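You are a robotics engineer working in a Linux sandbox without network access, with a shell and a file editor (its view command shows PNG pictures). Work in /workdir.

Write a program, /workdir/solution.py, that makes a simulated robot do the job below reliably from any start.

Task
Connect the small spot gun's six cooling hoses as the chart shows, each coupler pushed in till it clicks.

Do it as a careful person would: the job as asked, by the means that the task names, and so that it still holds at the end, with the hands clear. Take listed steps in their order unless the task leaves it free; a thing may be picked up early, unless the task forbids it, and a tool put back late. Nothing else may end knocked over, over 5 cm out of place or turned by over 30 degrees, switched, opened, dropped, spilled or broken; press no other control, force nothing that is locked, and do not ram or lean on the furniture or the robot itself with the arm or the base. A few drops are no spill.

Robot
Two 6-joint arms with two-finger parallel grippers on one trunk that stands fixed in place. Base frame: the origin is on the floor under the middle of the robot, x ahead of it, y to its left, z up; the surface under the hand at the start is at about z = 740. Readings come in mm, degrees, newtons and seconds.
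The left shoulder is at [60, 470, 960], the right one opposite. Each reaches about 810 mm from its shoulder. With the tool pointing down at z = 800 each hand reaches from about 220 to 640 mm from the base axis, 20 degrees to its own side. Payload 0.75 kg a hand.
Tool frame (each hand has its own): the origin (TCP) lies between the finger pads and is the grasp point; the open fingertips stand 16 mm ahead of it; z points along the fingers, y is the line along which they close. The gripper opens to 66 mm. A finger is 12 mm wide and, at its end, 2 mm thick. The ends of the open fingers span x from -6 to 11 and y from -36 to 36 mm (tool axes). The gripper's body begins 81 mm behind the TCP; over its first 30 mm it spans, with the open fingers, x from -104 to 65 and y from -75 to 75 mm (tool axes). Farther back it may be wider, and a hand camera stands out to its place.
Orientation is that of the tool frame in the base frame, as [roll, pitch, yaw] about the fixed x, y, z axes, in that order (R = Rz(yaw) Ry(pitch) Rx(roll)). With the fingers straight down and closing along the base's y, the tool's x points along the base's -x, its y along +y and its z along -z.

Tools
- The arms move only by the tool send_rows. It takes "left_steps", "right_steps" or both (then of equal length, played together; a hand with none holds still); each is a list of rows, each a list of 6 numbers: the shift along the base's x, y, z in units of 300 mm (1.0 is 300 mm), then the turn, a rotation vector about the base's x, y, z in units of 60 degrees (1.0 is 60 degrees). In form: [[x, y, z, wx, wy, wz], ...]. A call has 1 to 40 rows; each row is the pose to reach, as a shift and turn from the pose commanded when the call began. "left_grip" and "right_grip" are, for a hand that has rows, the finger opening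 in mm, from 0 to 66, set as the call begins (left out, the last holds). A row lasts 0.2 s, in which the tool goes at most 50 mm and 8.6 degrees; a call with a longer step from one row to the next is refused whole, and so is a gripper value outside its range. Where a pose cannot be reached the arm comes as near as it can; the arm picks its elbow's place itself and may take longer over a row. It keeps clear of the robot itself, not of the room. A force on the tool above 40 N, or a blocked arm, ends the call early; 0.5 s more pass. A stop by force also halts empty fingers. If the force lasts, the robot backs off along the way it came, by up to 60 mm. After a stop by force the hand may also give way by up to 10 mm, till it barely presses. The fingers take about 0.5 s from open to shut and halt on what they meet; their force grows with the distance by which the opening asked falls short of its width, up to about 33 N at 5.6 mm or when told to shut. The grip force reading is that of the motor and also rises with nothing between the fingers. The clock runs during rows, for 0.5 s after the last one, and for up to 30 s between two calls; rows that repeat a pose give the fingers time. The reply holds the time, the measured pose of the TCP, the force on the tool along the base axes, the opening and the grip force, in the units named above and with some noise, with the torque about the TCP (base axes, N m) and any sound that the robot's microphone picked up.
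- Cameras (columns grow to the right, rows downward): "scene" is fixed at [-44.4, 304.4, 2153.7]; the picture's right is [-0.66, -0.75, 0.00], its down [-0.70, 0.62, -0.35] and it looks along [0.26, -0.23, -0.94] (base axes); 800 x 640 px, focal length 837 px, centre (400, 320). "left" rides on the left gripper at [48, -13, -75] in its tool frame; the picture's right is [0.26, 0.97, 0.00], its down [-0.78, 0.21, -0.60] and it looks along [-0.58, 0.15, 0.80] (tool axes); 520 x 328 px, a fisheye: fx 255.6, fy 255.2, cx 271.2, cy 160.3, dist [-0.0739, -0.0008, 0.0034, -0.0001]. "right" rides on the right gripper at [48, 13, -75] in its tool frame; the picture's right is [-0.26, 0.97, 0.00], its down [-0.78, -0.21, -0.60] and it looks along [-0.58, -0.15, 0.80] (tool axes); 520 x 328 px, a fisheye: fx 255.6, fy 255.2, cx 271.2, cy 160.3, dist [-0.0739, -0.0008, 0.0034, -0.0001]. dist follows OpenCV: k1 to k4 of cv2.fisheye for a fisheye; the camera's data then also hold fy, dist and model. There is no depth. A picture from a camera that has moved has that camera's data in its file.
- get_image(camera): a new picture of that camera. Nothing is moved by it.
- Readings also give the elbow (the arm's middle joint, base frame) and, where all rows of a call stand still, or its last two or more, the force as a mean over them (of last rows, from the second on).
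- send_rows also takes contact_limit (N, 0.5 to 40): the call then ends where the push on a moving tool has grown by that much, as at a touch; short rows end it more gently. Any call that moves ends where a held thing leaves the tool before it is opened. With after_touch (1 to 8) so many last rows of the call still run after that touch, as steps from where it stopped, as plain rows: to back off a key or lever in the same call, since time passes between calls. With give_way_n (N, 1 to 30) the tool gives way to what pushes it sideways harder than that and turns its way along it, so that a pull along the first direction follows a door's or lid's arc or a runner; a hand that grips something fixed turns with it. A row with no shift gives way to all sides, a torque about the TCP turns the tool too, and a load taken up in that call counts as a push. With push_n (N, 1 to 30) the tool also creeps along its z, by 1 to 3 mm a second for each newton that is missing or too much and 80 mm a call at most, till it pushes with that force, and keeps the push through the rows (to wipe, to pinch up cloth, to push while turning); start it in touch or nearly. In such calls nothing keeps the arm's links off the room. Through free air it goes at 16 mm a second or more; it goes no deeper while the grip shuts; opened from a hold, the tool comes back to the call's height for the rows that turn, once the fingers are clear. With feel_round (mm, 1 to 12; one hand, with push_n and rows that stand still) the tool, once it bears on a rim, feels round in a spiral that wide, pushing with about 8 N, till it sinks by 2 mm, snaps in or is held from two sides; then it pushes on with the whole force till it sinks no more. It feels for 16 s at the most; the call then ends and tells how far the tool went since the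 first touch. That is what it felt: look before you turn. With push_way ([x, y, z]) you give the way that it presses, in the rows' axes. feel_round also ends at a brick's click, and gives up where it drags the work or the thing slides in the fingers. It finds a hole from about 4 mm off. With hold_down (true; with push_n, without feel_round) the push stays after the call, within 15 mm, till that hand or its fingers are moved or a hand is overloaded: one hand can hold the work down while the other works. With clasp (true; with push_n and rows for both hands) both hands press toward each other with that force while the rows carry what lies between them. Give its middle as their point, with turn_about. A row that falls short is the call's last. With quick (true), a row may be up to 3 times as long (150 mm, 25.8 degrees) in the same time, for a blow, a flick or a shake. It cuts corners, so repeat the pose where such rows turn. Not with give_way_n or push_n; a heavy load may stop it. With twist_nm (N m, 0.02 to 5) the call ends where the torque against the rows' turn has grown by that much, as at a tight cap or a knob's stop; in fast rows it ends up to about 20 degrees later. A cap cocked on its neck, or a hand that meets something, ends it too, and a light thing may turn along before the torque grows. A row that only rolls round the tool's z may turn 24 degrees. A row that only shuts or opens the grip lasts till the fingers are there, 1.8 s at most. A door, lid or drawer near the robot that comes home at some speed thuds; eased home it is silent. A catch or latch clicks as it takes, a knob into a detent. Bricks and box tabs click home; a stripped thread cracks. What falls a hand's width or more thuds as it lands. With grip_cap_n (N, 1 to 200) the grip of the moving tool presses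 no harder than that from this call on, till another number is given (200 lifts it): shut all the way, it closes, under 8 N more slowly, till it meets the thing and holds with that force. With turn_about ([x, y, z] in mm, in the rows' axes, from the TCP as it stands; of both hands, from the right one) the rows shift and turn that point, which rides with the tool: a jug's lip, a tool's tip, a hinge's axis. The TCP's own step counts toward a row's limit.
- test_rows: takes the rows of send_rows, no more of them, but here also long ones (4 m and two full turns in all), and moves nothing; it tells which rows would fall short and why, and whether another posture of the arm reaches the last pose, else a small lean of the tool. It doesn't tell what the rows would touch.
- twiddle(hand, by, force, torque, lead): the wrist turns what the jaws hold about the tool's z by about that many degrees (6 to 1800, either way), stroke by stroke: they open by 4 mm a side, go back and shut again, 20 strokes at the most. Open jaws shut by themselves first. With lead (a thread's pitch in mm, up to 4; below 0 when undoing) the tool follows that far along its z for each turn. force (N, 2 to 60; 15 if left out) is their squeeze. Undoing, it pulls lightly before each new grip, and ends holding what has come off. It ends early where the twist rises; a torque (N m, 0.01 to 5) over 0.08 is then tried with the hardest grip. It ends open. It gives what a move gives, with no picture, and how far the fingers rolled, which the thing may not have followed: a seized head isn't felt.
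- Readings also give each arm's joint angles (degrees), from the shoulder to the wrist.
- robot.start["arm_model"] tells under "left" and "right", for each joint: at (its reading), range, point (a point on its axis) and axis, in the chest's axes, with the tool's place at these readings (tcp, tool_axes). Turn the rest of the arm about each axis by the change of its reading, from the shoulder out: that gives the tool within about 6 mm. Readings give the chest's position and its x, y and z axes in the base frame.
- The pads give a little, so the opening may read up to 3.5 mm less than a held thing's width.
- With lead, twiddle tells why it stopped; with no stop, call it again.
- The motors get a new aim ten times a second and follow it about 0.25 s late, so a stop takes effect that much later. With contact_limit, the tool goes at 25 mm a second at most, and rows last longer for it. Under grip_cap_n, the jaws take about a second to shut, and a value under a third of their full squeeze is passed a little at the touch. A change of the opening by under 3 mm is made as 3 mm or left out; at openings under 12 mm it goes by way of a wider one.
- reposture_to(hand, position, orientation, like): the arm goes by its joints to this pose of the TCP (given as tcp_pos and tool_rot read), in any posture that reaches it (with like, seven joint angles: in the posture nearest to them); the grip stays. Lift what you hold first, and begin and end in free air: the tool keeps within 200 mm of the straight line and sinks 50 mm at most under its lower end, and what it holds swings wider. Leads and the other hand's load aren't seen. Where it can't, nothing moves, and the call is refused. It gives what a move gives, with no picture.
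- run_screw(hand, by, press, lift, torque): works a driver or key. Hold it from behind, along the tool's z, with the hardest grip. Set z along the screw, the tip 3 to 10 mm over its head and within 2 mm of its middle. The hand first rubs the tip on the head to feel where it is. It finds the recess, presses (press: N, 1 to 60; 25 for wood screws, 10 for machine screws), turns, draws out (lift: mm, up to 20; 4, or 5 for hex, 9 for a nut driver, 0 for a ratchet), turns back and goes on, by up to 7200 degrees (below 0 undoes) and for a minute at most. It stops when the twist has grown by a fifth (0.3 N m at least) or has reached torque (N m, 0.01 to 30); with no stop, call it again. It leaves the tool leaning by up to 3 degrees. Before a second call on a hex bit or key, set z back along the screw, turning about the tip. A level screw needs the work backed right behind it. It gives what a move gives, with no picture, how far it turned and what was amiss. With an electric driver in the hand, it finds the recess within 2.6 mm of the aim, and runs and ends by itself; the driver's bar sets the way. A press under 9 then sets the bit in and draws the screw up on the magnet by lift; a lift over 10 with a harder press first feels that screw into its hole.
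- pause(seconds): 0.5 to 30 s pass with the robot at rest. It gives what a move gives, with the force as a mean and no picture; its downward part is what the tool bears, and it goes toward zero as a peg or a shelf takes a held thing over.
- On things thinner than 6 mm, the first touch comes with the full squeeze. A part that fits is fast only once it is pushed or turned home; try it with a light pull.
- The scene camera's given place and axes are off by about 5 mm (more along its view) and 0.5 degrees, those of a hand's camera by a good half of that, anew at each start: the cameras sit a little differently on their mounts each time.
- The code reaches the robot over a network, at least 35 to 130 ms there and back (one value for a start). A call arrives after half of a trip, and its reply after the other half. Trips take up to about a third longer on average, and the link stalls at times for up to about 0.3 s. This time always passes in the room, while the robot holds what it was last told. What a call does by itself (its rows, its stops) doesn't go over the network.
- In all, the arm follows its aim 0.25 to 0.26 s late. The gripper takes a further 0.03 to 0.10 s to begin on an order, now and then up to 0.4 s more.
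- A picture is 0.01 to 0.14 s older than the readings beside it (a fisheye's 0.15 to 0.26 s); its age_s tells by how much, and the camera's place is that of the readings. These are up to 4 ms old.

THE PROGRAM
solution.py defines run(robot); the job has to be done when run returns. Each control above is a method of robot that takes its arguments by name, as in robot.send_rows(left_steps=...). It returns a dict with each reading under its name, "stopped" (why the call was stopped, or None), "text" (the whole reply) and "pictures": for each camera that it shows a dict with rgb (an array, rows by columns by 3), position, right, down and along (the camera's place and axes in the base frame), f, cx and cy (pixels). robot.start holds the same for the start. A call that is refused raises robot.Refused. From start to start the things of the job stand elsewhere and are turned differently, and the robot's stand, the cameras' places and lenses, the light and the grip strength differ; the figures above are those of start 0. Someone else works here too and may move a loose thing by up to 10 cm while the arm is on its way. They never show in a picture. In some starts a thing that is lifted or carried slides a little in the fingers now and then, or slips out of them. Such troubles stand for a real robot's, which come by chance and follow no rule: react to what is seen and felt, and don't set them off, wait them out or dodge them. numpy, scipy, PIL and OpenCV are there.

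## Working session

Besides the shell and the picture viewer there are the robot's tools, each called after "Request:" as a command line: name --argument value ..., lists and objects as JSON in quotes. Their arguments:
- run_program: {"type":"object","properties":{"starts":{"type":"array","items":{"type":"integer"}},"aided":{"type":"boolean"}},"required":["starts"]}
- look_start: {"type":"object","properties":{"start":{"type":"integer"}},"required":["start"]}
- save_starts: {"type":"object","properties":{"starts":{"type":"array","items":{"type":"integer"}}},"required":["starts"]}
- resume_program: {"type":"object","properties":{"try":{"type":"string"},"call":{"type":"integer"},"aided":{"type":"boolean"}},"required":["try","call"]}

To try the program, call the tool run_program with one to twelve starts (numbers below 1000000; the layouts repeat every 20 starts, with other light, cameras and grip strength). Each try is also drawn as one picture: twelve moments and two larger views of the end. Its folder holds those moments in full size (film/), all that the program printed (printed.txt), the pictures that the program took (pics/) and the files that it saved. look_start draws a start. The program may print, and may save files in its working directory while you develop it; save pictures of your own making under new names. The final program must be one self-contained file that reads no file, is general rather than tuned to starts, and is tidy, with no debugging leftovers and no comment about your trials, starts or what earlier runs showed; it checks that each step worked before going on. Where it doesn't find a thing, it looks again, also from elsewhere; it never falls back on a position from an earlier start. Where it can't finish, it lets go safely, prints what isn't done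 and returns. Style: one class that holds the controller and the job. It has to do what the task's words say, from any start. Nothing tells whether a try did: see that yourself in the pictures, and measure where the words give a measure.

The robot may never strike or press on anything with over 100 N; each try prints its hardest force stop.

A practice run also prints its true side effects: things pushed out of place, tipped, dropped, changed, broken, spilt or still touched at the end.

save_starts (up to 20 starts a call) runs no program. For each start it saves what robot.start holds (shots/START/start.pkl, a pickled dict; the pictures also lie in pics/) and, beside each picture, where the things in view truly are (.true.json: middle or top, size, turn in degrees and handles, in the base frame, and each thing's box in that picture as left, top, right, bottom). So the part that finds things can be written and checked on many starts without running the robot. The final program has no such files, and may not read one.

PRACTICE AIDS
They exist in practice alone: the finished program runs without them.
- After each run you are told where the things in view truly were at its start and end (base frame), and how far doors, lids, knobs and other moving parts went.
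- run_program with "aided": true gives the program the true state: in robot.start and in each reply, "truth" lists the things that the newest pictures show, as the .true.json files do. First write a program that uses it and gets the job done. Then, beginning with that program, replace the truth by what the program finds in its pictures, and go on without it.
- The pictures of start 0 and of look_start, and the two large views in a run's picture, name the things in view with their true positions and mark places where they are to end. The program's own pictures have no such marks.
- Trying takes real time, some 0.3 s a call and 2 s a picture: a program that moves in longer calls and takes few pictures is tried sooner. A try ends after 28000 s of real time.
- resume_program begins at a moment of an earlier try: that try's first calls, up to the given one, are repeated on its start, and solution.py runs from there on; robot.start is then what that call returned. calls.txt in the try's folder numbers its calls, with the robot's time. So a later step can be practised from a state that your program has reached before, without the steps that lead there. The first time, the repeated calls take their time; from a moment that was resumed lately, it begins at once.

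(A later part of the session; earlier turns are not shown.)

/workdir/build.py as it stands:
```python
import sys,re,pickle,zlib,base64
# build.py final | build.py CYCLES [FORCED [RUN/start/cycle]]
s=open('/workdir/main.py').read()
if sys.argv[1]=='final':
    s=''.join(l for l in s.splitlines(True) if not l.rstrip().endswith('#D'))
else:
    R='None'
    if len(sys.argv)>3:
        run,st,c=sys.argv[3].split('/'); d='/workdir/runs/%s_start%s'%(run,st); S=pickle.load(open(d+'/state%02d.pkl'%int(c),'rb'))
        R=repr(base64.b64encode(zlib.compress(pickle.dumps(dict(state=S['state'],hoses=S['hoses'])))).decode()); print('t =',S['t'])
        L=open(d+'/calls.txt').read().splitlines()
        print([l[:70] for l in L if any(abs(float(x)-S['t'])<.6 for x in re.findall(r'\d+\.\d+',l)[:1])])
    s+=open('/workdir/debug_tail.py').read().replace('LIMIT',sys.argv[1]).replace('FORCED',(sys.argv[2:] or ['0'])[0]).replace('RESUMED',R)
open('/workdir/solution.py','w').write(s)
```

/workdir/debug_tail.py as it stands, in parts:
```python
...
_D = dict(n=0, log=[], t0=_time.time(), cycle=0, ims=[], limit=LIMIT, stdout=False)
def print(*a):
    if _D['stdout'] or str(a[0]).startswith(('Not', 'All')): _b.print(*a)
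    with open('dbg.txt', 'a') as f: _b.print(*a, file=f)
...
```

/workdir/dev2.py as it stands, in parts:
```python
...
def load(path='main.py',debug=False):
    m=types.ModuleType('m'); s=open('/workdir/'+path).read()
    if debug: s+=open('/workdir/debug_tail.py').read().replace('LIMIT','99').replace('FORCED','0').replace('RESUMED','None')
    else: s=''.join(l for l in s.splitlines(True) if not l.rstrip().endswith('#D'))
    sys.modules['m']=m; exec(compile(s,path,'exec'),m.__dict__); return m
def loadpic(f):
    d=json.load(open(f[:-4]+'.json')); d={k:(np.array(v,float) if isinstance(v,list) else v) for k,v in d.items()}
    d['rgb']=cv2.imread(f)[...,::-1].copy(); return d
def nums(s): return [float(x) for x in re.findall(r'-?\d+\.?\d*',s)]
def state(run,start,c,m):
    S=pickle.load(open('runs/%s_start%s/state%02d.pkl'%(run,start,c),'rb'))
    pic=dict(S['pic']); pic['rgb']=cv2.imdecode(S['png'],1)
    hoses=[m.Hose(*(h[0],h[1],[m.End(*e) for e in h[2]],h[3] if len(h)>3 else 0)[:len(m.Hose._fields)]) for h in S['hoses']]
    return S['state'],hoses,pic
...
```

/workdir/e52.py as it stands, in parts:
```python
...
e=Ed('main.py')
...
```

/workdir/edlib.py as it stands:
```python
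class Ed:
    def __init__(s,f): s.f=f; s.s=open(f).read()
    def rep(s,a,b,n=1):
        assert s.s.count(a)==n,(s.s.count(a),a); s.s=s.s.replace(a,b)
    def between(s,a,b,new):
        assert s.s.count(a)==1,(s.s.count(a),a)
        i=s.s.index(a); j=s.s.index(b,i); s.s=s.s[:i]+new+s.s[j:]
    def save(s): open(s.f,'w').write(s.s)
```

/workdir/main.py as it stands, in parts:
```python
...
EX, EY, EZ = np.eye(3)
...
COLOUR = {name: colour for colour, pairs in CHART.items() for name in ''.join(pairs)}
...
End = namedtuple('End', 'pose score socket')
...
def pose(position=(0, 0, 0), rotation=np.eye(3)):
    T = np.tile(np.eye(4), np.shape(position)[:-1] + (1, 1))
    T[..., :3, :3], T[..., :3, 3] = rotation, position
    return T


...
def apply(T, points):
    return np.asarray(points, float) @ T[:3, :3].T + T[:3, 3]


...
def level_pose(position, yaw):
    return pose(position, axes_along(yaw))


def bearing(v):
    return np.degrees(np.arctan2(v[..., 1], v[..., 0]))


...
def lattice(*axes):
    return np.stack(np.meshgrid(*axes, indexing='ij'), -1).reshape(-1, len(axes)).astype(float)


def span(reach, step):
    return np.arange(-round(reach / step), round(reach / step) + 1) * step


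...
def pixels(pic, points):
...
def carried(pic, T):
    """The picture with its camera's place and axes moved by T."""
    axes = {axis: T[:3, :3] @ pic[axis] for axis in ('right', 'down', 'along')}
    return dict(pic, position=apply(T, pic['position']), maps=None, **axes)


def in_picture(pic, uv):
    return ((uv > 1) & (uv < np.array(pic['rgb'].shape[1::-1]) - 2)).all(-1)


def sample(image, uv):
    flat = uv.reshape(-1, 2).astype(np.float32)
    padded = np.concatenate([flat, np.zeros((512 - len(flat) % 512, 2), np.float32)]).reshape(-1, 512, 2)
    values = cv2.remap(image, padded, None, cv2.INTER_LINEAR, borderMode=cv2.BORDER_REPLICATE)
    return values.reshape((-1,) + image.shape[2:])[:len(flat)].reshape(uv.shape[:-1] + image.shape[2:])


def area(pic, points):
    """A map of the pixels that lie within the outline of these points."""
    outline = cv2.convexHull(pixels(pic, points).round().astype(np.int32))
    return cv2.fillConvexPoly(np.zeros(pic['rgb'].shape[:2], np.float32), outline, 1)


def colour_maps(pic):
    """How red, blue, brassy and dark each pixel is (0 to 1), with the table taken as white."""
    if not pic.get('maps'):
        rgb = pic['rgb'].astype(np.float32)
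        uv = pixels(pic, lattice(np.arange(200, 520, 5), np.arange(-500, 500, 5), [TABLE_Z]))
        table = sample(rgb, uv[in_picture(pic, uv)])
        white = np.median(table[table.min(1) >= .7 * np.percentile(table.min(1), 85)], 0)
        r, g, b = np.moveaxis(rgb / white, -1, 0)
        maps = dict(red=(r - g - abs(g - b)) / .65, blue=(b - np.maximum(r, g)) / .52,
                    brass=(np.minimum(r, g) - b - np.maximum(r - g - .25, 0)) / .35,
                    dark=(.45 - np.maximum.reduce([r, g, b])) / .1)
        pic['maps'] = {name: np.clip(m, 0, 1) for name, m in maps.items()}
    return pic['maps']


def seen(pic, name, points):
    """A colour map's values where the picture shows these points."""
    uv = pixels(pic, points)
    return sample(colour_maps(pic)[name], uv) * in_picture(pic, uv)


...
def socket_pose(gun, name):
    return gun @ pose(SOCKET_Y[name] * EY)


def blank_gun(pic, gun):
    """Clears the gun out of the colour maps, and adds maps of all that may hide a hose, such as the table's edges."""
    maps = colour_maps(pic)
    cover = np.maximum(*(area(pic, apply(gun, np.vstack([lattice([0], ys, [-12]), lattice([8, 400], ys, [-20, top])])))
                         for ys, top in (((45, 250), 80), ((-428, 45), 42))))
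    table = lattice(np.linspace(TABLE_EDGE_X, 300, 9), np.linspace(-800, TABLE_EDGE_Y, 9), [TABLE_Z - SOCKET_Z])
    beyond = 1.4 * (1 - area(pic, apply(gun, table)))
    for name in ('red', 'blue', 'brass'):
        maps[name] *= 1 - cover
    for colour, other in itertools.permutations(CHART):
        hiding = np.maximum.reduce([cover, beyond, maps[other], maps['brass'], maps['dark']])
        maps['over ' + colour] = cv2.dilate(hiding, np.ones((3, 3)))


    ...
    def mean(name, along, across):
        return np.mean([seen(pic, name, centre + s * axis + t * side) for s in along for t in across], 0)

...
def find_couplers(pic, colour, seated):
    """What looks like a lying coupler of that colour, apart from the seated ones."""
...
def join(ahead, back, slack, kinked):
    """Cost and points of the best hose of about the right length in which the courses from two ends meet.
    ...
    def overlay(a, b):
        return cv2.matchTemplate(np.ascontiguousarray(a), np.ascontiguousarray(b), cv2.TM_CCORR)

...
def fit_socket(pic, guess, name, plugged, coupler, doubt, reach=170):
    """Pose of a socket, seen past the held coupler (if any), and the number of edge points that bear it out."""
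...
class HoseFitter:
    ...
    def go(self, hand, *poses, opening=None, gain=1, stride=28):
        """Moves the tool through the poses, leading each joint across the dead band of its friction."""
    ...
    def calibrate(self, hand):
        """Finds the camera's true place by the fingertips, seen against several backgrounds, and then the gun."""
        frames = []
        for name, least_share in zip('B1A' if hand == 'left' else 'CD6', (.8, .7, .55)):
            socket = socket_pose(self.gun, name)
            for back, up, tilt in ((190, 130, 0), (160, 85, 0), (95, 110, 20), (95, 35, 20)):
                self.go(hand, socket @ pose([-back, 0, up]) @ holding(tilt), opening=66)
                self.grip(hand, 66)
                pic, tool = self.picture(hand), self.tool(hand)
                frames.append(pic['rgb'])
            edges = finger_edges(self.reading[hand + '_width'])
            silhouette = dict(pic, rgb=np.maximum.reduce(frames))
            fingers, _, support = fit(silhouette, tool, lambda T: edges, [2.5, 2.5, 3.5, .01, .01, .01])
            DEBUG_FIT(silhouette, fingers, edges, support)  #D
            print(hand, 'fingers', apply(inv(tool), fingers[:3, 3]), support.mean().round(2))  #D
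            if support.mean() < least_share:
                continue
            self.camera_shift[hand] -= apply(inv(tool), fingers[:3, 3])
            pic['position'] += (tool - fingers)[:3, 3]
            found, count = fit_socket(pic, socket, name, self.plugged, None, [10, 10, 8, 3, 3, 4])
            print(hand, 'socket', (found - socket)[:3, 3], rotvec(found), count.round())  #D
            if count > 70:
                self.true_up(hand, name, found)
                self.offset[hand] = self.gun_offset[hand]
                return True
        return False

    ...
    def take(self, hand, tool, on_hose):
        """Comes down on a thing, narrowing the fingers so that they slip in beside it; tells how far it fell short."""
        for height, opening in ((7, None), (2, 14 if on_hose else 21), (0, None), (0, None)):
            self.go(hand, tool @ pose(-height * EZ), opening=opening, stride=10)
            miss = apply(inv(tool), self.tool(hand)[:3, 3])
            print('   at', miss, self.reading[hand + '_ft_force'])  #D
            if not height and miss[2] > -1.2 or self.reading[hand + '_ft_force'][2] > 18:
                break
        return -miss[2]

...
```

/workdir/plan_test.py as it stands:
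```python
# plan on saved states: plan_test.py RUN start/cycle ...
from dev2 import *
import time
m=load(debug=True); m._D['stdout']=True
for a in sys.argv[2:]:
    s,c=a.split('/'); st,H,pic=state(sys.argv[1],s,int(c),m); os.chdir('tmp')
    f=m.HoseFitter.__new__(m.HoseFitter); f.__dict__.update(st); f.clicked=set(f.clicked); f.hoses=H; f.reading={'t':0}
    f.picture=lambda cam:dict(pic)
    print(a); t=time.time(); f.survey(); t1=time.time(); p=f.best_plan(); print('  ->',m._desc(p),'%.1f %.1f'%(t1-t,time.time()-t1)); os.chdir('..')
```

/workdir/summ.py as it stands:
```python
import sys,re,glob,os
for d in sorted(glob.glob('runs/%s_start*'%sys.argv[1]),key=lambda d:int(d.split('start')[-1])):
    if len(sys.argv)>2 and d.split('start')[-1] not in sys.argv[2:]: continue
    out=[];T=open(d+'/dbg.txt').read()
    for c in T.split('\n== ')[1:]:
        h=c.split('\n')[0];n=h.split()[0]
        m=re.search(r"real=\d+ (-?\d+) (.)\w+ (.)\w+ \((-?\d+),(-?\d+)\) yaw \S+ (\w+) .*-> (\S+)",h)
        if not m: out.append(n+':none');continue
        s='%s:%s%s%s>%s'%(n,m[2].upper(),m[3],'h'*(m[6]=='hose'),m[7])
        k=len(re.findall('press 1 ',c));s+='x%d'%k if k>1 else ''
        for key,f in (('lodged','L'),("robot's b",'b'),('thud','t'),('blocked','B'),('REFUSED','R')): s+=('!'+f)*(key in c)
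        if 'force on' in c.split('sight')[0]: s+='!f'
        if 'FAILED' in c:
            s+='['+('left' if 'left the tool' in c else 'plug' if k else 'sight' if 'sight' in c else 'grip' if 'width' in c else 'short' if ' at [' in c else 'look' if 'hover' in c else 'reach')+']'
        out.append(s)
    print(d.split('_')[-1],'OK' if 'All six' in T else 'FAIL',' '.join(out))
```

View /workdir/v/m.png

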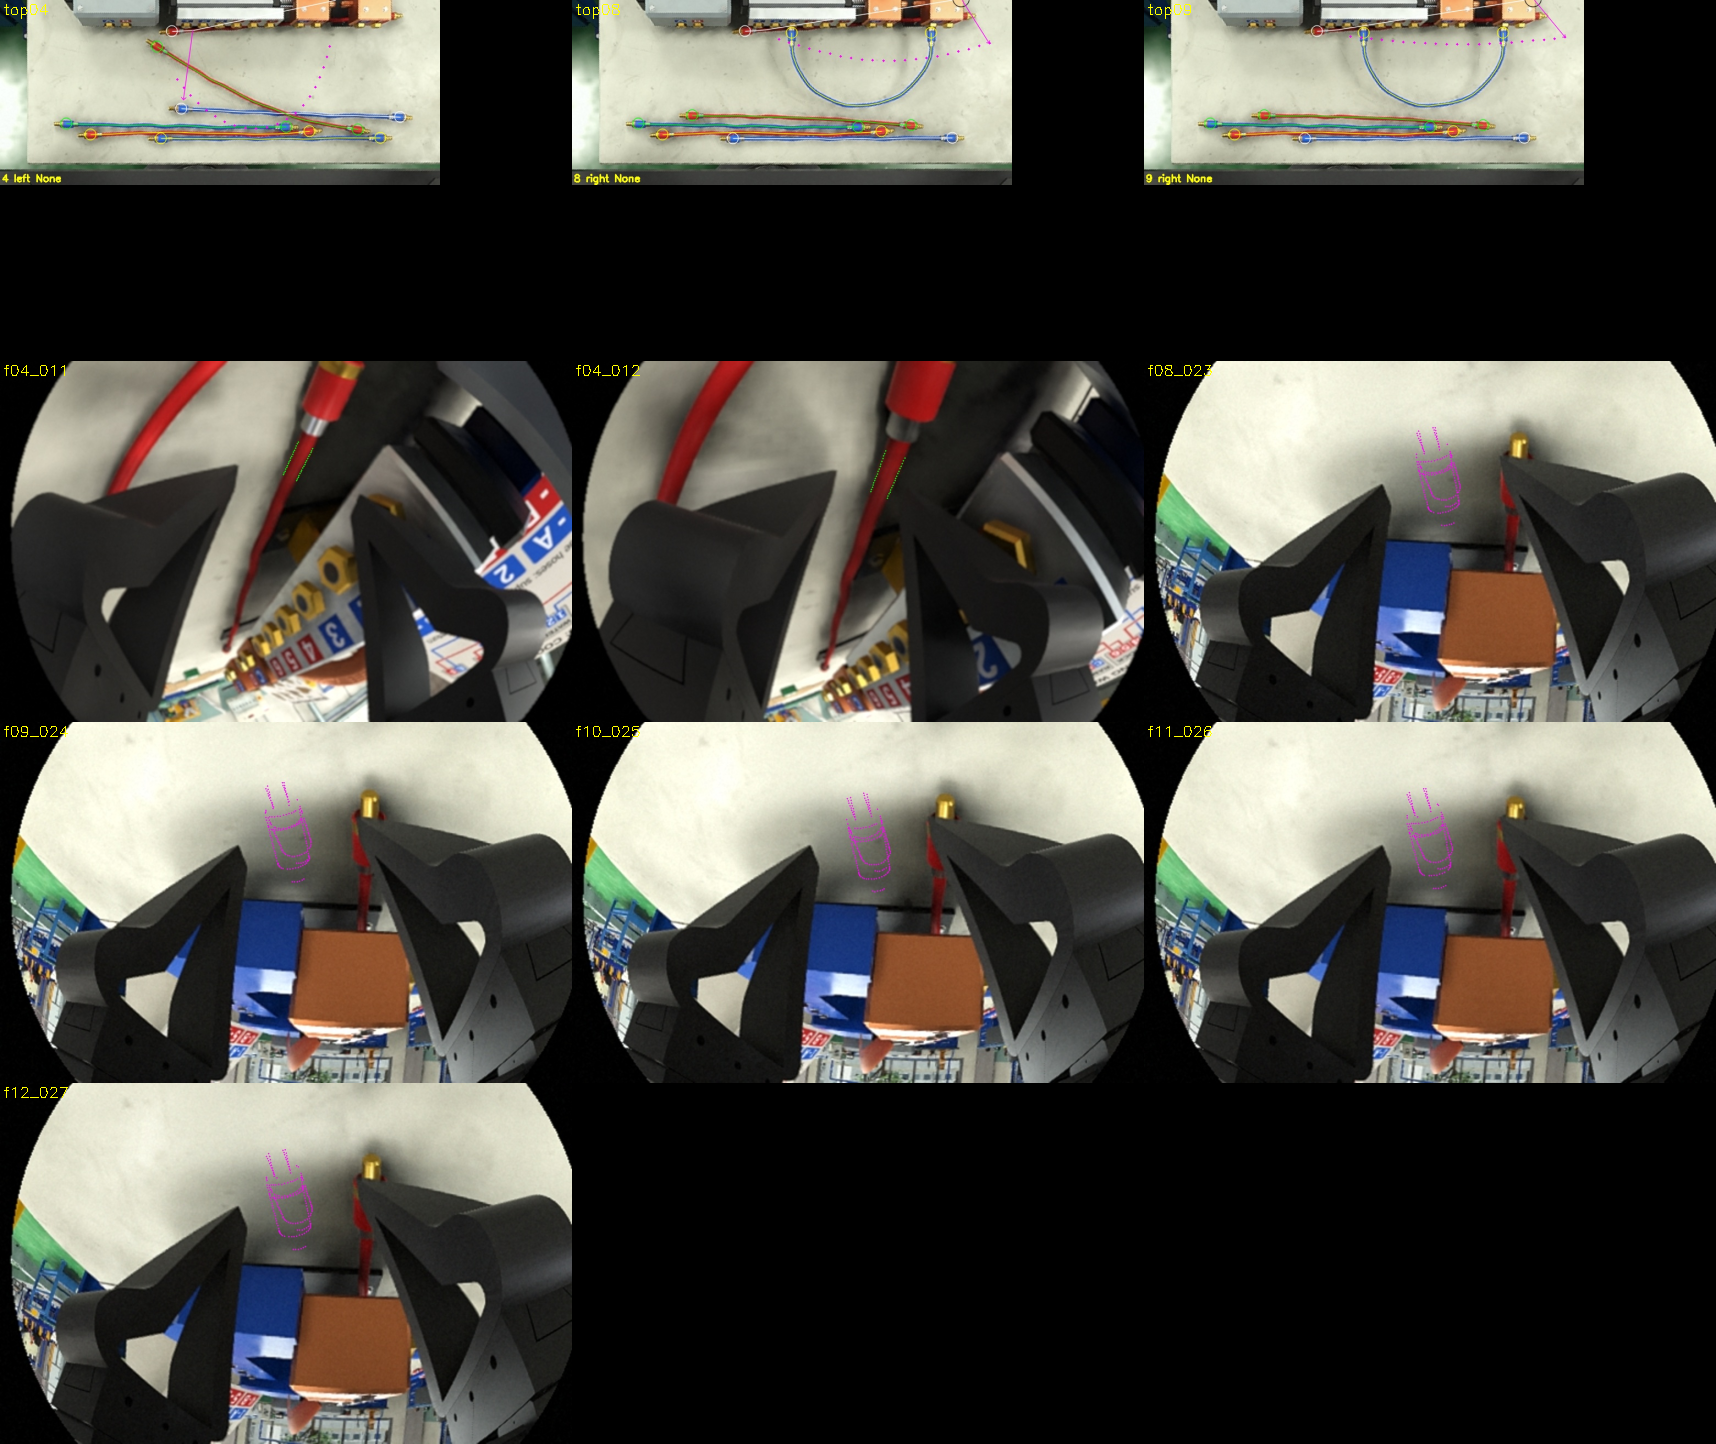

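```bash
cd /workdir && cat > t50.py <<'EOF'
from dev2 import *
m=load(debug=True); m._D['stdout']=True; m._D['trace']=True
out=[]
for a in sys.argv[1:]:
    run,s,c=a.split('/'); st,H,pic=state(run,s,int(c),m); gun=st['gun']; raw={k:v.copy() for k,v in m.colour_maps(pic).items()}; m.blank_gun(pic,gun); col='red'
    xs=np.arange(80,-30,-.4); P=m.apply(gun,m.lattice(xs,np.arange(-330,-530,-.4),[m.LYING_Z-m.SOCKET_Z])); uv=m.pixels(pic,P); n=len(xs)
    im=m.sample(pic['rgb'],uv).reshape(n,-1,3)[...,::-1]; M=np.dstack([m.seen(pic,k,P).reshape(n,-1) for k in ('over '+col,'brass',col)])
    R=np.dstack([m.sample(raw[k],uv).reshape(n,-1) for k in ('dark','brass',col)])
    out.append(np.hstack([im,(np.clip(R,0,1)*255).astype(np.uint8),(np.clip(M,0,1)*255).astype(np.uint8)]))
    print(a,[(*e.pose[:2,3].round(),round(float(e.score),2)) for e in m.find_couplers(pic,col,[]) if e.pose[1,3]<-340 and e.pose[0,3]>480])
cv2.imwrite('v/m.png',np.vstack(out))
EOF
python3 t50.py 034/107/4 031/67/1 025/47/1 024/27/1; for r in 022 024 025; do python3 summ.py $r 7 27 47 | cut -c1-300; done
```

```text
034/107/4 []
031/67/1 []
025/47/1 [(np.float64(522.0), np.float64(-377.0), 0.49)]
024/27/1 [(np.float64(518.0), np.float64(-381.0), 0.58)]
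start7 OK 1:Rr>~ 2:Rr>F[left] 3:Rr>F[left] 4:Rrh>~ 5:Rr>F 6:Rr>6 7:Lr>B 8:Rr>4!t[short] 9:Lrh>~ 10:Rr>4 11:Rr>D 12:Rr>5 13:Rb>E 14:Rbh>~ 15:Lb>3[short] 16:Rbh>~ 17:Lb>3 18:Lb>A 19:Lb>1 20:Lb>2 21:Rb>C
start27 FAIL 1:Rr>~ 2:Rr>F 3:Rr>6 4:Lr>B 5:Rr>4[sight] 6:Rr>4 7:Rb>C 8:Lb>2 9:Lb>1 10:Lb>A 11:Rb>E 12:Lb>3x3 13:Lrh>~ 14:Rrh>~ 15:Lr>5x3 16:Rr>Dx2 17:Rr>6~!L 18:Rrh>~[look] 19:Rrh>~ 20:Rrh>~ 21:Rrh>~[grip] 22:Rrh>~[grip] 23:Rrh>~ 24:Rrh>~[look] 25:Rrh>~[grip] 26:Rrh>~!f 27:Rr>F~!L 28:Rrh>~ 29:Rrh>~ 
start47 OK 1:Lr>~!b 2:Lr>~ 3:Rr>~ 4:Rr>~ 5:Rr>5 6:Rr>D 7:Lb>3 8:Rb>E 9:Lr>B 10:Lrh>~ 11:Rr>4[short] 12:Rr>4[short] 13:Lrh>~ 14:Rr>4 15:Rb>C 16:Lb>2[short] 17:Lbh>~ 18:Lb>2[short] 19:Lb>2[short] 20:Rbh>~ 21:Lbh>~ 22:Lb>2 23:Rrh>~[grip] 24:Lb>1 25:Lb>A 26:Lrh>~ 27:Rr>Fx2 28:Rr>6[sight] 29:Rrh>~!f 30:R
```

View /workdir/v/m.png

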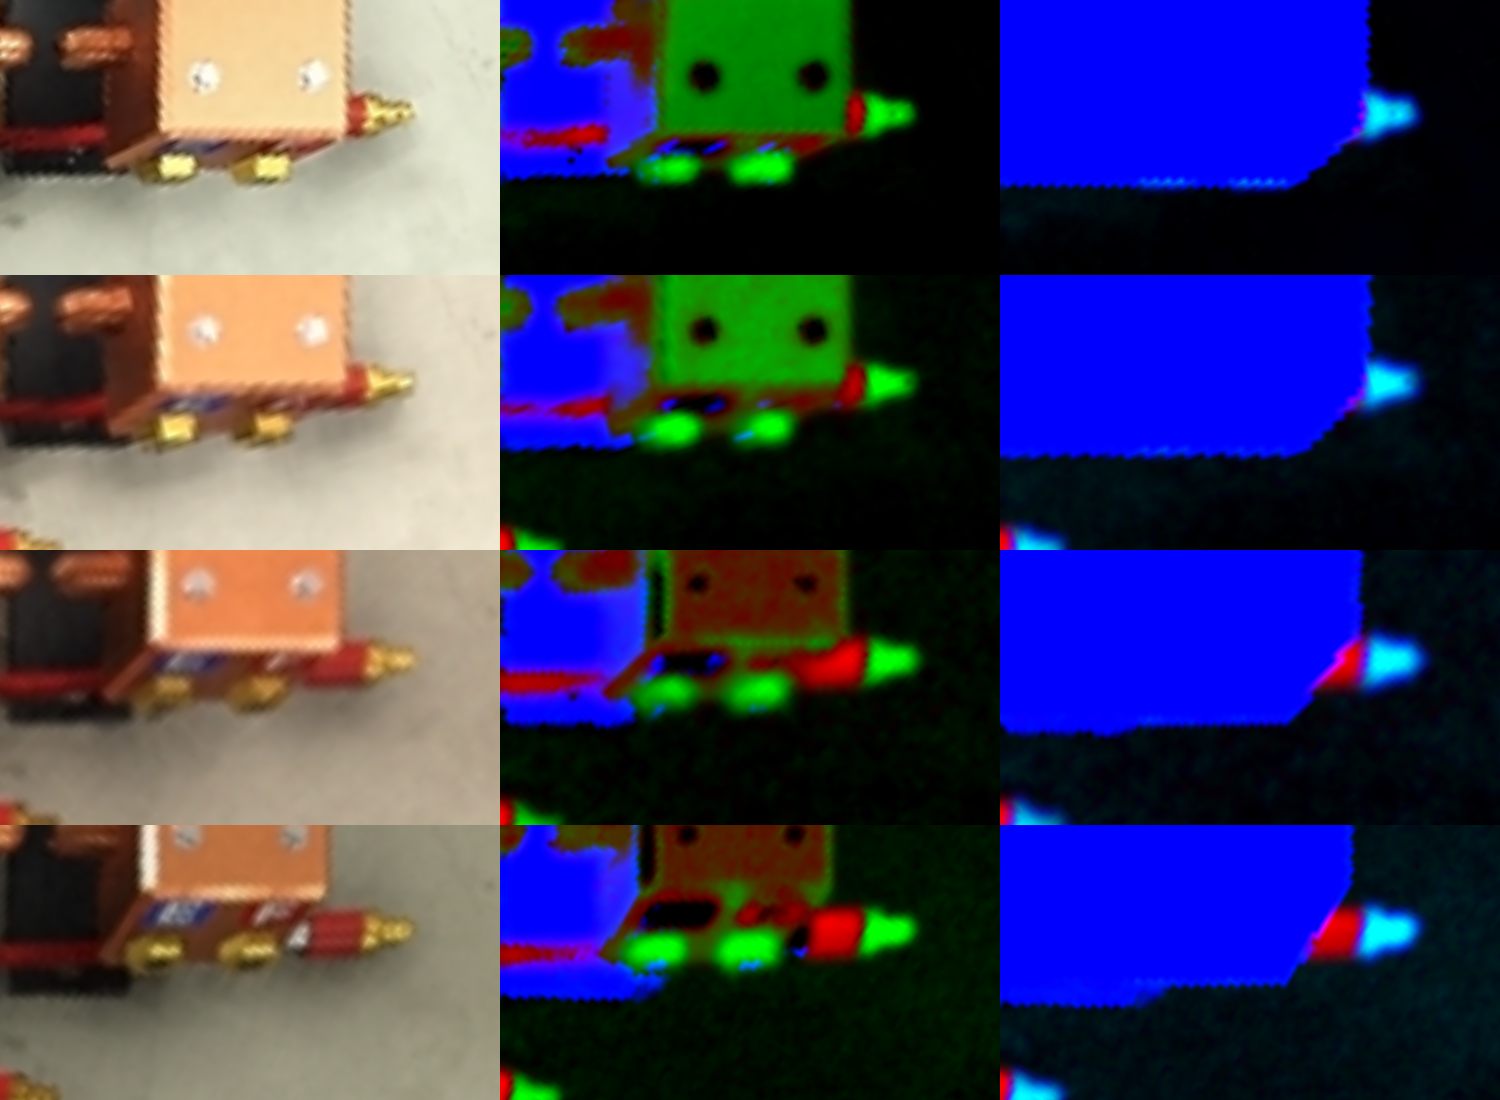

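```bash
cd /workdir && python3 - <<'EOF'
from dev2 import *
A={'left':[],'right':[]}
for f in sorted(glob.glob('runs/0[23][0-9]_start*/dbg.txt')):
    for l in open(f).read().split('\n== ')[0].split('\n'):
        if ' socket [' in l and l.startswith(('left','right')):
            v=nums(l)
            if len(v)==7:
                if v[-1]>70: A[l.split()[0]].append(v)
                else: print(f[5:-8],l)
np.set_printoptions(precision=1,suppress=True)
for h,v in A.items():
    v=np.array(v); print(h,len(v),'\n mean',v.mean(0),'\n sd',v.std(0),'\n min',v.min(0),'\n max',v.max(0))
EOF
```

```text
024_start24 right socket [11.1 16.6 10.4] [0.8 0.1 3. ] 45.0
024_start24 right socket [14.8 -1.5  9.8] [ 0.7 -0.8  3.5] 69.0
031_start64 right socket [ 1.6 -1.9  3.4] [-0.6  0.8 -4.1] 34.0
034_start101 left socket [  0.5 -12.9  -1. ] [ 4.   0.  -4.6] 31.0
034_start101 left socket [-9.6  4.8  6.7] [ 1.6 -0.3 -5.5] 57.0
034_start101 left socket [ -8.7 -12.9   2.8] [ 3.2  0.  -1.9] 21.0
034_start109 right socket [  0.2 -12.5 -12.5] [-0.5  0.9  0.4] 35.0
left 82 
 mean [-4.2 -4.5  0.3 -0.8  0.9  0.5 99.5] 
 sd [ 7.3 10.7  3.2  2.6  0.7  3.   9.6] 
 min [-24.1 -31.2  -8.1  -4.4  -0.5  -8.7  86. ] 
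 max [ 14.3  21.6   5.6   7.    2.8   7.8 128. ]
right 82 
 mean [ -4.5  -2.6  -3.1   0.4   1.6  -1.  131.9] 
 sd [ 7.7 12.   4.6  1.9  1.2  3.  20. ] 
 min [-26.1 -29.2 -13.8  -2.6  -1.7  -6.9  80. ] 
 max [ 12.8  32.3   9.6   4.8   4.5   4.7 179. ]
```

```bash
cd /workdir && cat > e53.py <<'EOF'
from edlib import Ed
e=Ed('main.py')
e.rep('''            found, count = fit_socket(pic, socket, name, self.plugged, None, [10, 10, 8, 3, 3, 4])
''','''            found, count = max((fit_socket(pic, guess, name, self.plugged, None, [8, 8, 7, 3, 2, 4])
                                for guess in socket @ pose(lattice((-14, 2), span(32, 16), [0]))), key=itemgetter(1))
''')
e.rep('''            self.go(hand, tool @ pose(-height * EZ), opening=opening, stride=10)
            miss =''','''            free = self.go(hand, tool @ pose(-height * EZ), opening=opening, stride=10)
            miss =''')
e.rep("if not height and miss[2] > -1.2 or self.reading[hand + '_ft_force'][2] > 18:","if not free or not height and miss[2] > -1.2 or self.reading[hand + '_ft_force'][2] > 18:")
e.rep("dark=(.45 - np.maximum.reduce([r, g, b])) / .1)","dark=(.45 - np.maximum.reduce([r, g, b])) / .1, gun=0 * r)")
e.rep('''    cover = np.maximum(*(area(pic, apply(gun, np.vstack([lattice([0], ys, [-12]), lattice([8, 400], ys, [-20, top])])))
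                         for ys, top in (((45, 250), 80), ((-428, 45), 42))))
''','''    cover = maps['gun'] = np.maximum(*(
        area(pic, apply(gun, np.vstack([lattice([0], ys, [-12]), lattice([8, 400], ys, [-20, top])])))
        for ys, top in (((45, 250), 80), ((-428, 45), 42))))
''')
e.rep('''        maps[name] *= 1 - cover
''','''        maps[name] *= 1 - cover
    noses = maps['brass'] * (1 - area(pic, apply(gun, lattice((-11, 8), (-422, 178), (-10, 10)))))
    maps['nose'] = noses
''')
e.save()
EOF
grep -n "'brass'" main.py | cut -c1-170
```

```text
69:CHANNELS = {'red': (1, -2, .3), 'blue': (-.7, -.6, 1), 'brass': (.2, .8, -1), 'light': (.33, .33, .33)}
388:                total = total + weight * seen(pic, 'brass', at + shift)
410:    for name in ('red', 'blue', 'brass'):
413:        hiding = np.maximum.reduce([cover, beyond, maps[other], maps['brass'], maps['dark']])
426:    brass = (mean('brass', (11,), (-5, 0, 5)) + 2 * mean('brass', (19, 25), (-1.5, 1.5))) / 3
436:    spots = spots[seen(pic, 'brass', spots[:, None] + around).max(1) > .35]
590:        maps = np.stack([seen(picture, name, spots) for name in ('red', 'blue', 'brass')] + [shown], -1)
652:    return Edges(points[keep], along[keep], (across * side[:, None])[keep], np.where(tint != 0, colour, 'brass')[keep])
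676:                rows += [(centre + BORE_RADIUS * out, np.cross(EX, out), out, 'brass')
```

```bash
cd /workdir && python3 - <<'EOF'
s=open('e53.py').read()
i=s.index("e.rep('''        maps[name] *= 1 - cover")
s=s[:i]+'''e.rep("""        maps['over ' + colour] = cv2.dilate(hiding, np.ones((3, 3)))
""","""        maps['over ' + colour] = cv2.dilate(hiding, np.ones((3, 3)))
    maps['brass'] *= 1 - area(pic, apply(gun, lattice((-11, 8), (-422, 178), (-10, 10))))
""")
e.rep('"""How well a lying coupler fits at each (x, y, yaw)."""','"""How well a lying coupler fits at each (x, y, yaw); the gun may hide its body."""')
e.rep("""    body = mean(colour, (-12, -4, 3), (-6, 0, 6)) - .3 * mean(colour, (-10, 0), (-12, 12))
""","""    body = (mean(colour, (-12, -4, 3), (-6, 0, 6)) + .6 * mean('gun', (-12, -4, 3), (-6, 0, 6))
            - .3 * mean(colour, (-10, 0), (-12, 12)))
""")
e.rep("spots = spots[seen(pic, colour, spots) > .5]\\n    around","spots = spots[seen(pic, colour, spots) + seen(pic, 'gun', spots) > .5]\\n    around")
e.rep("""        shown = in_picture(picture, pixels(picture, spots)) * (1 - seen(picture, 'dark', spots))
""","""        shown = in_picture(picture, pixels(picture, spots)) * (1 - seen(picture, 'dark', spots))
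        shown *= 1 - seen(picture, 'gun', spots)
""")
e.rep("overlay((near[..., :3] ** 2).sum(-1), np.outer(bell, bell))","overlay((near[..., :3] ** 2).sum(-1), far[..., 3] * np.outer(bell, bell))")
e.save()
'''
open('e53.py','w').write(s)
EOF
cp main.py main_034.py && python3 e53.py && cat > t51.py <<'EOF'
# couplers found under the gun's cover, and what the tracer makes of them
from dev2 import *
m=load(); o=load('main_034.py')
def key(H): return sorted((h.colour,*sorted(str(e.socket or (e.pose[:2,3]/12).round()) for e in h.ends)) for h in H)
for d in sorted(sum((glob.glob('runs/%s_start*'%r) for r in sys.argv[1:]),[])):
    run,s=re.findall(r'(\d+)_start(\d+)',d)[0]
    for f in sorted(glob.glob(d+'/state*.pkl'))[::4]:
        c=int(f[-6:-4]); st,H,pic=state(run,s,c,m); gun=st['gun']
        if pic.get('model')=='fisheye': continue
        m.blank_gun(pic,gun)
        for col in m.CHART:
            seated=[m.End(m.socket_pose(gun,n)@m.pose(-15*m.EX),1,n) for n in st['plugged'] if m.COLOUR[n]==col]
            E=[(m.apply(np.linalg.inv(gun),e.pose[:3,3])[:2].round().tolist(),round(m.bearing(e.pose[:3,0])),round(float(e.score),2)) for e in m.find_couplers(pic,col,seated) if m.seen(pic,'gun',e.pose[None,:3,3])[0]>.3]
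            if E: print(run,s,c,col,E,flush=True)
EOF
timeout 570 python3 t51.py 031 034 | cut -c1-200 | head -70
```

```text
031 67 1 blue [([39.0, -468.0], -96, 0.51), ([50.0, -468.0], -127, 0.48)]
031 67 1 red [([39.0, -468.0], -96, 0.51), ([50.0, -468.0], -127, 0.48), ([29.0, -462.0], -71, 0.45)]
031 67 5 blue [([39.0, -468.0], -96, 0.52), ([50.0, -468.0], -127, 0.48)]
031 67 5 red [([39.0, -468.0], -96, 0.51), ([50.0, -468.0], -127, 0.48)]
031 67 9 blue [([39.0, -468.0], -96, 0.52), ([50.0, -468.0], -127, 0.48), ([29.0, -462.0], -71, 0.44)]
031 67 9 red [([39.0, -468.0], -96, 0.51), ([50.0, -468.0], -127, 0.48)]
031 67 13 blue [([39.0, -468.0], -96, 0.51), ([50.0, -468.0], -127, 0.48), ([29.0, -462.0], -71, 0.44)]
031 67 13 red [([39.0, -468.0], -96, 0.51), ([50.0, -468.0], -127, 0.48)]
031 67 17 blue [([39.0, -468.0], -96, 0.51), ([50.0, -468.0], -127, 0.48), ([29.0, -462.0], -71, 0.44)]
031 67 17 red [([39.0, -468.0], -96, 0.51), ([50.0, -468.0], -127, 0.48)]
031 67 21 blue [([39.0, -468.0], -96, 0.51), ([50.0, -468.0], -127, 0.48), ([29.0, -462.0], -71, 0.44)]
031 67 21 red [([39.0, -468.0], -96, 0.51), ([50.0, -468.0], -127, 0.48)]
031 68 5 red [([18.0, 193.0], 166, 0.43), ([18.0, 205.0], -160, 0.43)]
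031 71 1 blue [([13.0, 85.0], -176, 0.41)]
031 71 1 red [([13.0, 85.0], -176, 0.41)]
031 72 5 blue [([22.0, 242.0], -156, 0.53), ([22.0, 230.0], 174, 0.5), ([20.0, 218.0], 139, 0.45)]
031 72 5 red [([22.0, 242.0], -156, 0.53), ([22.0, 230.0], 174, 0.5), ([20.0, 218.0], 139, 0.45)]
034 104 1 blue [([53.0, 291.0], 112, 0.48), ([62.0, 297.0], 147, 0.45)]
034 104 1 red [([52.0, 293.0], 110, 0.49)]
034 107 1 blue [([37.0, -468.0], -93, 0.51), ([48.0, -467.0], -125, 0.46)]
034 107 1 red [([37.0, -468.0], -93, 0.51), ([48.0, -467.0], -125, 0.46), ([12.0, 189.0], -170, 0.41)]
034 107 5 blue [([38.0, -469.0], -96, 0.52), ([50.0, -467.0], -128, 0.46)]
034 107 5 red [([35.0, -470.0], -88, 0.52), ([48.0, -468.0], -123, 0.47)]
034 107 9 blue [([38.0, -469.0], -96, 0.52), ([50.0, -467.0], -130, 0.46)]
034 107 9 red [([35.0, -470.0], -88, 0.53), ([48.0, -468.0], -123, 0.47)]
034 107 13 blue [([38.0, -469.0], -96, 0.52), ([50.0, -467.0], -130, 0.46)]
034 107 13 red [([35.0, -470.0], -88, 0.53), ([48.0, -468.0], -123, 0.47)]
034 107 17 blue [([38.0, -469.0], -96, 0.52), ([50.0, -467.0], -128, 0.46)]
034 107 17 red [([35.0, -470.0], -88, 0.53), ([48.0, -468.0], -123, 0.47)]
034 107 21 blue [([38.0, -469.0], -96, 0.52), ([50.0, -467.0], -130, 0.46)]
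034 107 21 red [([35.0, -470.0], -88, 0.53), ([48.0, -468.0], -123, 0.47)]
034 107 25 blue [([38.0, -470.0], -96, 0.52), ([50.0, -467.0], -130, 0.46), ([29.0, -464.0], -75, 0.44)]
034 107 25 red [([35.0, -470.0], -88, 0.53), ([48.0, -468.0], -123, 0.47)]
034 107 29 blue [([38.0, -469.0], -96, 0.52), ([50.0, -467.0], -130, 0.46)]
034 107 29 red [([35.0, -470.0], -88, 0.53), ([48.0, -468.0], -123, 0.47)]
034 107 33 blue [([38.0, -469.0], -96, 0.52), ([50.0, -467.0], -130, 0.46)]
034 107 33 red [([35.0, -470.0], -88, 0.53), ([48.0, -468.0], -123, 0.47)]
034 107 37 blue [([38.0, -469.0], -96, 0.52), ([50.0, -467.0], -128, 0.46)]
034 107 37 red [([35.0, -470.0], -88, 0.53), ([48.0, -468.0], -123, 0.47)]
034 107 41 blue [([38.0, -469.0], -96, 0.52), ([50.0, -467.0], -128, 0.46)]
034 107 41 red [([35.0, -470.0], -88, 0.53), ([48.0, -468.0], -123, 0.47)]
034 107 45 blue [([38.0, -469.0], -96, 0.52), ([50.0, -467.0], -130, 0.46)]
034 107 45 red [([35.0, -470.0], -88, 0.53), ([48.0, -468.0], -123, 0.47)]
034 107 49 blue [([38.0, -470.0], -96, 0.52), ([50.0, -467.0], -128, 0.46), ([29.0, -464.0], -75, 0.44)]
034 107 49 red [([35.0, -470.0], -88, 0.53), ([48.0, -468.0], -123, 0.47)]
034 110 5 blue [([37.0, -445.0], -114, 0.47)]
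034 110 5 red [([35.0, -444.0], -107, 0.48), ([46.0, -450.0], -140, 0.43)]
034 110 9 red [([23.0, -444.0], -37, 0.81), ([55.0, -449.0], -170, 0.48), ([49.0, -437.0], -136, 0.46), ([33.0, -433.0], -79, 0.45)]
```

```bash
cd /workdir && python3 plan_test.py 034 107/1 107/4 | cut -c1-230; cat > t52.py <<'EOF'
# multi-start socket fit on the calibration pictures
from dev2 import *
import time
m=load(); np.set_printoptions(precision=1,suppress=True)
for d in sorted(sum((glob.glob('runs/%s_start*'%r) for r in sys.argv[1:]),[])):
    L=open(d+'/dbg.txt').read().split('\n== ')[0].split('\n'); g=nums(L[0]); gun=m.level_pose(g[:3],g[3]); out=[]
    for hand,name in (('left','B'),('right','C')):
        F=[f for f in sorted(glob.glob(d+'/pics/*_%s.png'%hand)) if '/000_' not in f]
        if len(F)<4: continue
        pic=m.carried(loadpic(F[3]),m.pose()); s=m.socket_pose(gun,name); t=time.time()
        R=[m.fit_socket(pic,G,name,[],None,[8,8,7,3,2,4]) for G in s@m.pose(m.lattice((-14,2),m.span(32,16),[0]))]
        R.sort(key=lambda r:-r[1]); T,c=R[0]; other=[r[1] for r in R if np.linalg.norm((r[0]-T)[:3,3])>8]
        was=[l for l in L if l.startswith(hand+' socket')][0]
        out.append('%s %s %d (x%d, other %d) was %s %d'%(hand[0],(T-s)[:3,3],c,len(R)-len(other),max(other,default=0),np.array(nums(was)[:3]),nums(was)[-1]))
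    print(d[5:].replace('start',''),' | '.join(out),'%.1fs'%(time.time()-t))
EOF
python3 t52.py 031 034
```

```text
107/1
  blue [-45, -31, -30, -29] [[((272, 370), 0.82), ((264, -130), 0.77), 11], [((239, 156), 0.81), ((240, -342), 0.74), 12], [((306, 110), 0.78), ((287, -388), 0.73), 15]]
  red [1, 5, 7, 9] [[((351, 358), 0.89), ((318, -130), 0.84), 10], [((470, 274), 0.84), ((452, -224), 0.82), 17], [((480, 130), 0.59), ((520, -366), 0.51), 47]]
    option 260 clear [ 318. -130.] 26 right red (318,-130) yaw -112 end tilt 0 lean 0 -> ~ (263,-168) yaw -95
    option 260 clear [351. 358.] 26 left red (351,358) yaw 102 end tilt 0 lean 0 flip -> ~ (243,402) yaw 94
    option 260 clear [ 452. -224.] 117 right red (452,-224) yaw -94 end tilt 0 lean 24 flip -> ~ (263,-318) yaw -100
    option 260 clear [470. 274.] 106 left red (470,274) yaw 87 end tilt 0 lean -35 flip -> ~ (243,342) yaw 100
    option 260 clear [ 520. -366.] 128 right red (520,-366) yaw -93 end tilt 20 lean 12 flip -> ~ (263,-408) yaw -101
    option 260 clear [480. 130.] 165 left red (480,130) yaw 97 end tilt 20 lean -35 flip -> ~ (273,56) yaw 105
  -> 286 left red (351,358) yaw 102 end tilt 0 lean 0 flip -> ~ (243,402) yaw 94 4.5 0.5
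107/4
  blue [-42, -29, -27, -27] [[((239, 156), 0.82), ((240, -342), 0.73), 9], [((265, -129), 0.8), ((272, 371), 0.8), 11], [((306, 110), 0.77), ((287, -388), 0.72), 20]]
  red [-5, 2, 2, 9] [[((248, 316), 0.87), ((255, -182), 0.89), 9], [((447, 164), 0.83), ((259, -292), 0.8), 11], [((480, 130), 0.57), ((520, -366), 0.5), 47]]
    option 0 plug_plans none
    option 0 plug_plans none
    option 69 shift [ 520. -366.] 7 right red (520,-366) yaw -93 end tilt 20 lean 12 flip -> ~ (435,-436) yaw -58
    option 69 shift [480. 130.] 36 left red (480,130) yaw 97 end tilt 20 lean -35 flip -> ~ (393,-15) yaw 91
  -> 76 right red (520,-366) yaw -93 end tilt 20 lean 12 flip -> ~ (435,-436) yaw -58 4.4 1.3
031_60 l [-17.   -0.    0.6] 94 (x7, other 22) was [-7.6 -2.2 -3. ] 97 | r [-19.5  -2.3  -0.9] 126 (x7, other 33) was [-14.8  -4.4  -4.9] 126 0.7s
031_62 l [-4.4 -4.  -1.1] 106 (x8, other 27) was [-5.  -4.6 -0.3] 106 | r [-3.9 -6.9  3.6] 132 (x7, other 40) was [-2.  -7.3 -1.7] 135 0.8s
031_63 l [-19.5  12.   -2.6] 91 (x6, other 17) was [-24.1  11.4  -2.6] 87 | r [-19.4  16.1   3.3] 124 (x6, other 28) was [-15.8  17.1  -1.7] 80 0.7s
031_64 l [-6.1 14.   3.4] 97 (x7, other 25) was [-7.4 10.8  1.1] 95 | r [-10.1  34.6   9.9] 129 (x4, other 33) was [ 1.6 -1.9  3.4] 34 0.8s
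031_65 l [-0.5 -0.7 -2.4] 105 (x9, other 26) was [-3.  -2.8 -2.2] 105 | r [ 3.  -2.6 -1.3] 130 (x8, other 39) was [ 3.2 -4.2 -1.2] 130 0.8s
031_66 l [-5.4 -7.9  6.9] 91 (x7, other 26) was [-1.6 -7.2  3.7] 90 | r [-3.1  5.7  3.7] 123 (x7, other 39) was [ 0.9  7.1 -0.8] 123 0.7s
031_67 l [-9.9 -6.   1.7] 107 (x9, other 29) was [-3.  -3.1 -0.5] 106 | r [ 0.7 -7.6 -5.6] 140 (x9, other 23) was [-3.3 -9.2 -4.4] 136 0.8s
031_68 l [-22.5 -11.1  -0.5] 91 (x7, other 20) was [-20.3  -9.6   0.8] 91 | r [-27.6  -7.2  -7.8] 130 (x4, other 30) was [-26.1  -7.7  -8.8] 132 0.8s
031_70 l [ -0.7 -13.8   7.1] 116 (x7, other 41) was [  1.9 -11.3   5.4] 117 | r [ 12.2 -11.9  -7.5] 149 (x7, other 48) was [  8.7 -12.1  -6.2] 108 0.7s
031_71 l [  2.9 -23.9   9.1] 127 (x5, other 38) was [  1.  -23.8   5.4] 128 | r [-1.4 -2.5 -0.2] 119 (x7, other 36) was [-4.  -0.6 -0.9] 118 0.8s
031_72 l [-12.8   0.4   4.2] 92 (x6, other 17) was [-6.9  1.  -0.5] 94 | r [-4.2 -0.8 -5.6] 139 (x6, other 43) was [-2.5 -0.4 -2.8] 136 0.8s
031_73 l [-10.3   1.1  -6.1] 95 (x7, other 16) was [-11.2  -2.7  -4.3] 87 | r [-16.8   3.9   1.4] 108 (x7, other 38) was [-16.5   0.7   0.1] 114 0.8s
034_101 l [-13.9 -30.3   3.3] 122 (x4, other 39) was [  0.5 -12.9  -1. ] 31 0.8s
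034_102 l [-2.8 -9.   2.6] 93 (x8, other 27) was [-4.4 -8.2 -0.1] 91 | r [ -4.9 -15.1  -0. ] 146 (x6, other 32) was [ -3.2 -11.   -2.5] 145 0.8s
034_104 l [-9.6 -8.  -1. ] 101 (x8, other 43) was [-10.8  -6.1   1.2] 99 | r [-11.2  17.2   9.1] 110 (x6, other 30) was [-13.3  17.7   7.2] 157 0.8s
034_105 l [-8.7 -2.4 -1.6] 96 (x6, other 19) was [-13.4  -1.5  -2.3] 95 | r [-4.8 -3.2 -0.8] 124 (x8, other 40) was [-6.  -3.1 -1.6] 123 0.8s
034_106 l [ 1.8 -4.4  3.3] 107 (x7, other 26) was [ 1.6 -5.   4.1] 106 | r [ 4.2 12.9  0.9] 120 (x6, other 44) was [ 4.9 10.1 -0.4] 120 0.8s
034_107 l [ -0.1 -17.1   2.6] 95 (x7, other 25) was [  2.4 -15.6  -0.2] 94 | r [ -1.  -19.8  -6.3] 178 (x7, other 40) was [  2.6 -21.5  -4.5] 179 0.8s
034_108 l [ 5.5 -5.2  2. ] 94 (x8, other 23) was [ 2.6 -5.   0.6] 93 | r [-4.  -6.  -8.8] 123 (x7, other 38) was [-7.8 -4.3 -8.3] 123 0.8s
034_109 l [-5.4 -6.3  1.5] 95 (x6, other 21) was [-3.1 -8.9 -1.6] 95 | r [ -4.5 -29.8 -12.1] 153 (x4, other 49) was [  0.2 -12.5 -12.5] 35 0.8s
034_110 l [-6.   3.9 -1.6] 129 (x6, other 80) was [-1.7  4.5  2.3] 128 | r [ 1.3  3.3 -2.2] 110 (x7, other 31) was [ 3.   4.  -6.2] 109 0.8s
034_111 l [  3.4 -12.6   5.8] 113 (x6, other 21) was [  0.3 -14.1   5.6] 114 | r [-4.3  8.  -1.4] 142 (x8, other 52) was [-2.1  8.4 -0.4] 142 0.9s
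034_114 l [  6.9 -14.9   2.8] 114 (x6, other 32) was [  6.4 -17.5   3. ] 114 | r [ 2.1  1.5 -3.2] 155 (x7, other 70) was [ 2.7 -1.4 -2.9] 155 0.8s
034_119 l [-4.8  5.1 -8.3] 114 (x6, other 26) was [-4.6  5.7 -7.5] 112 | r [-4.1 -9.2 -5.5] 155 (x8, other 41) was [ -4.  -11.4  -2.8] 155 0.9s
```

```bash
cd /workdir && python3 build.py 7
```

```text
(no output)
```

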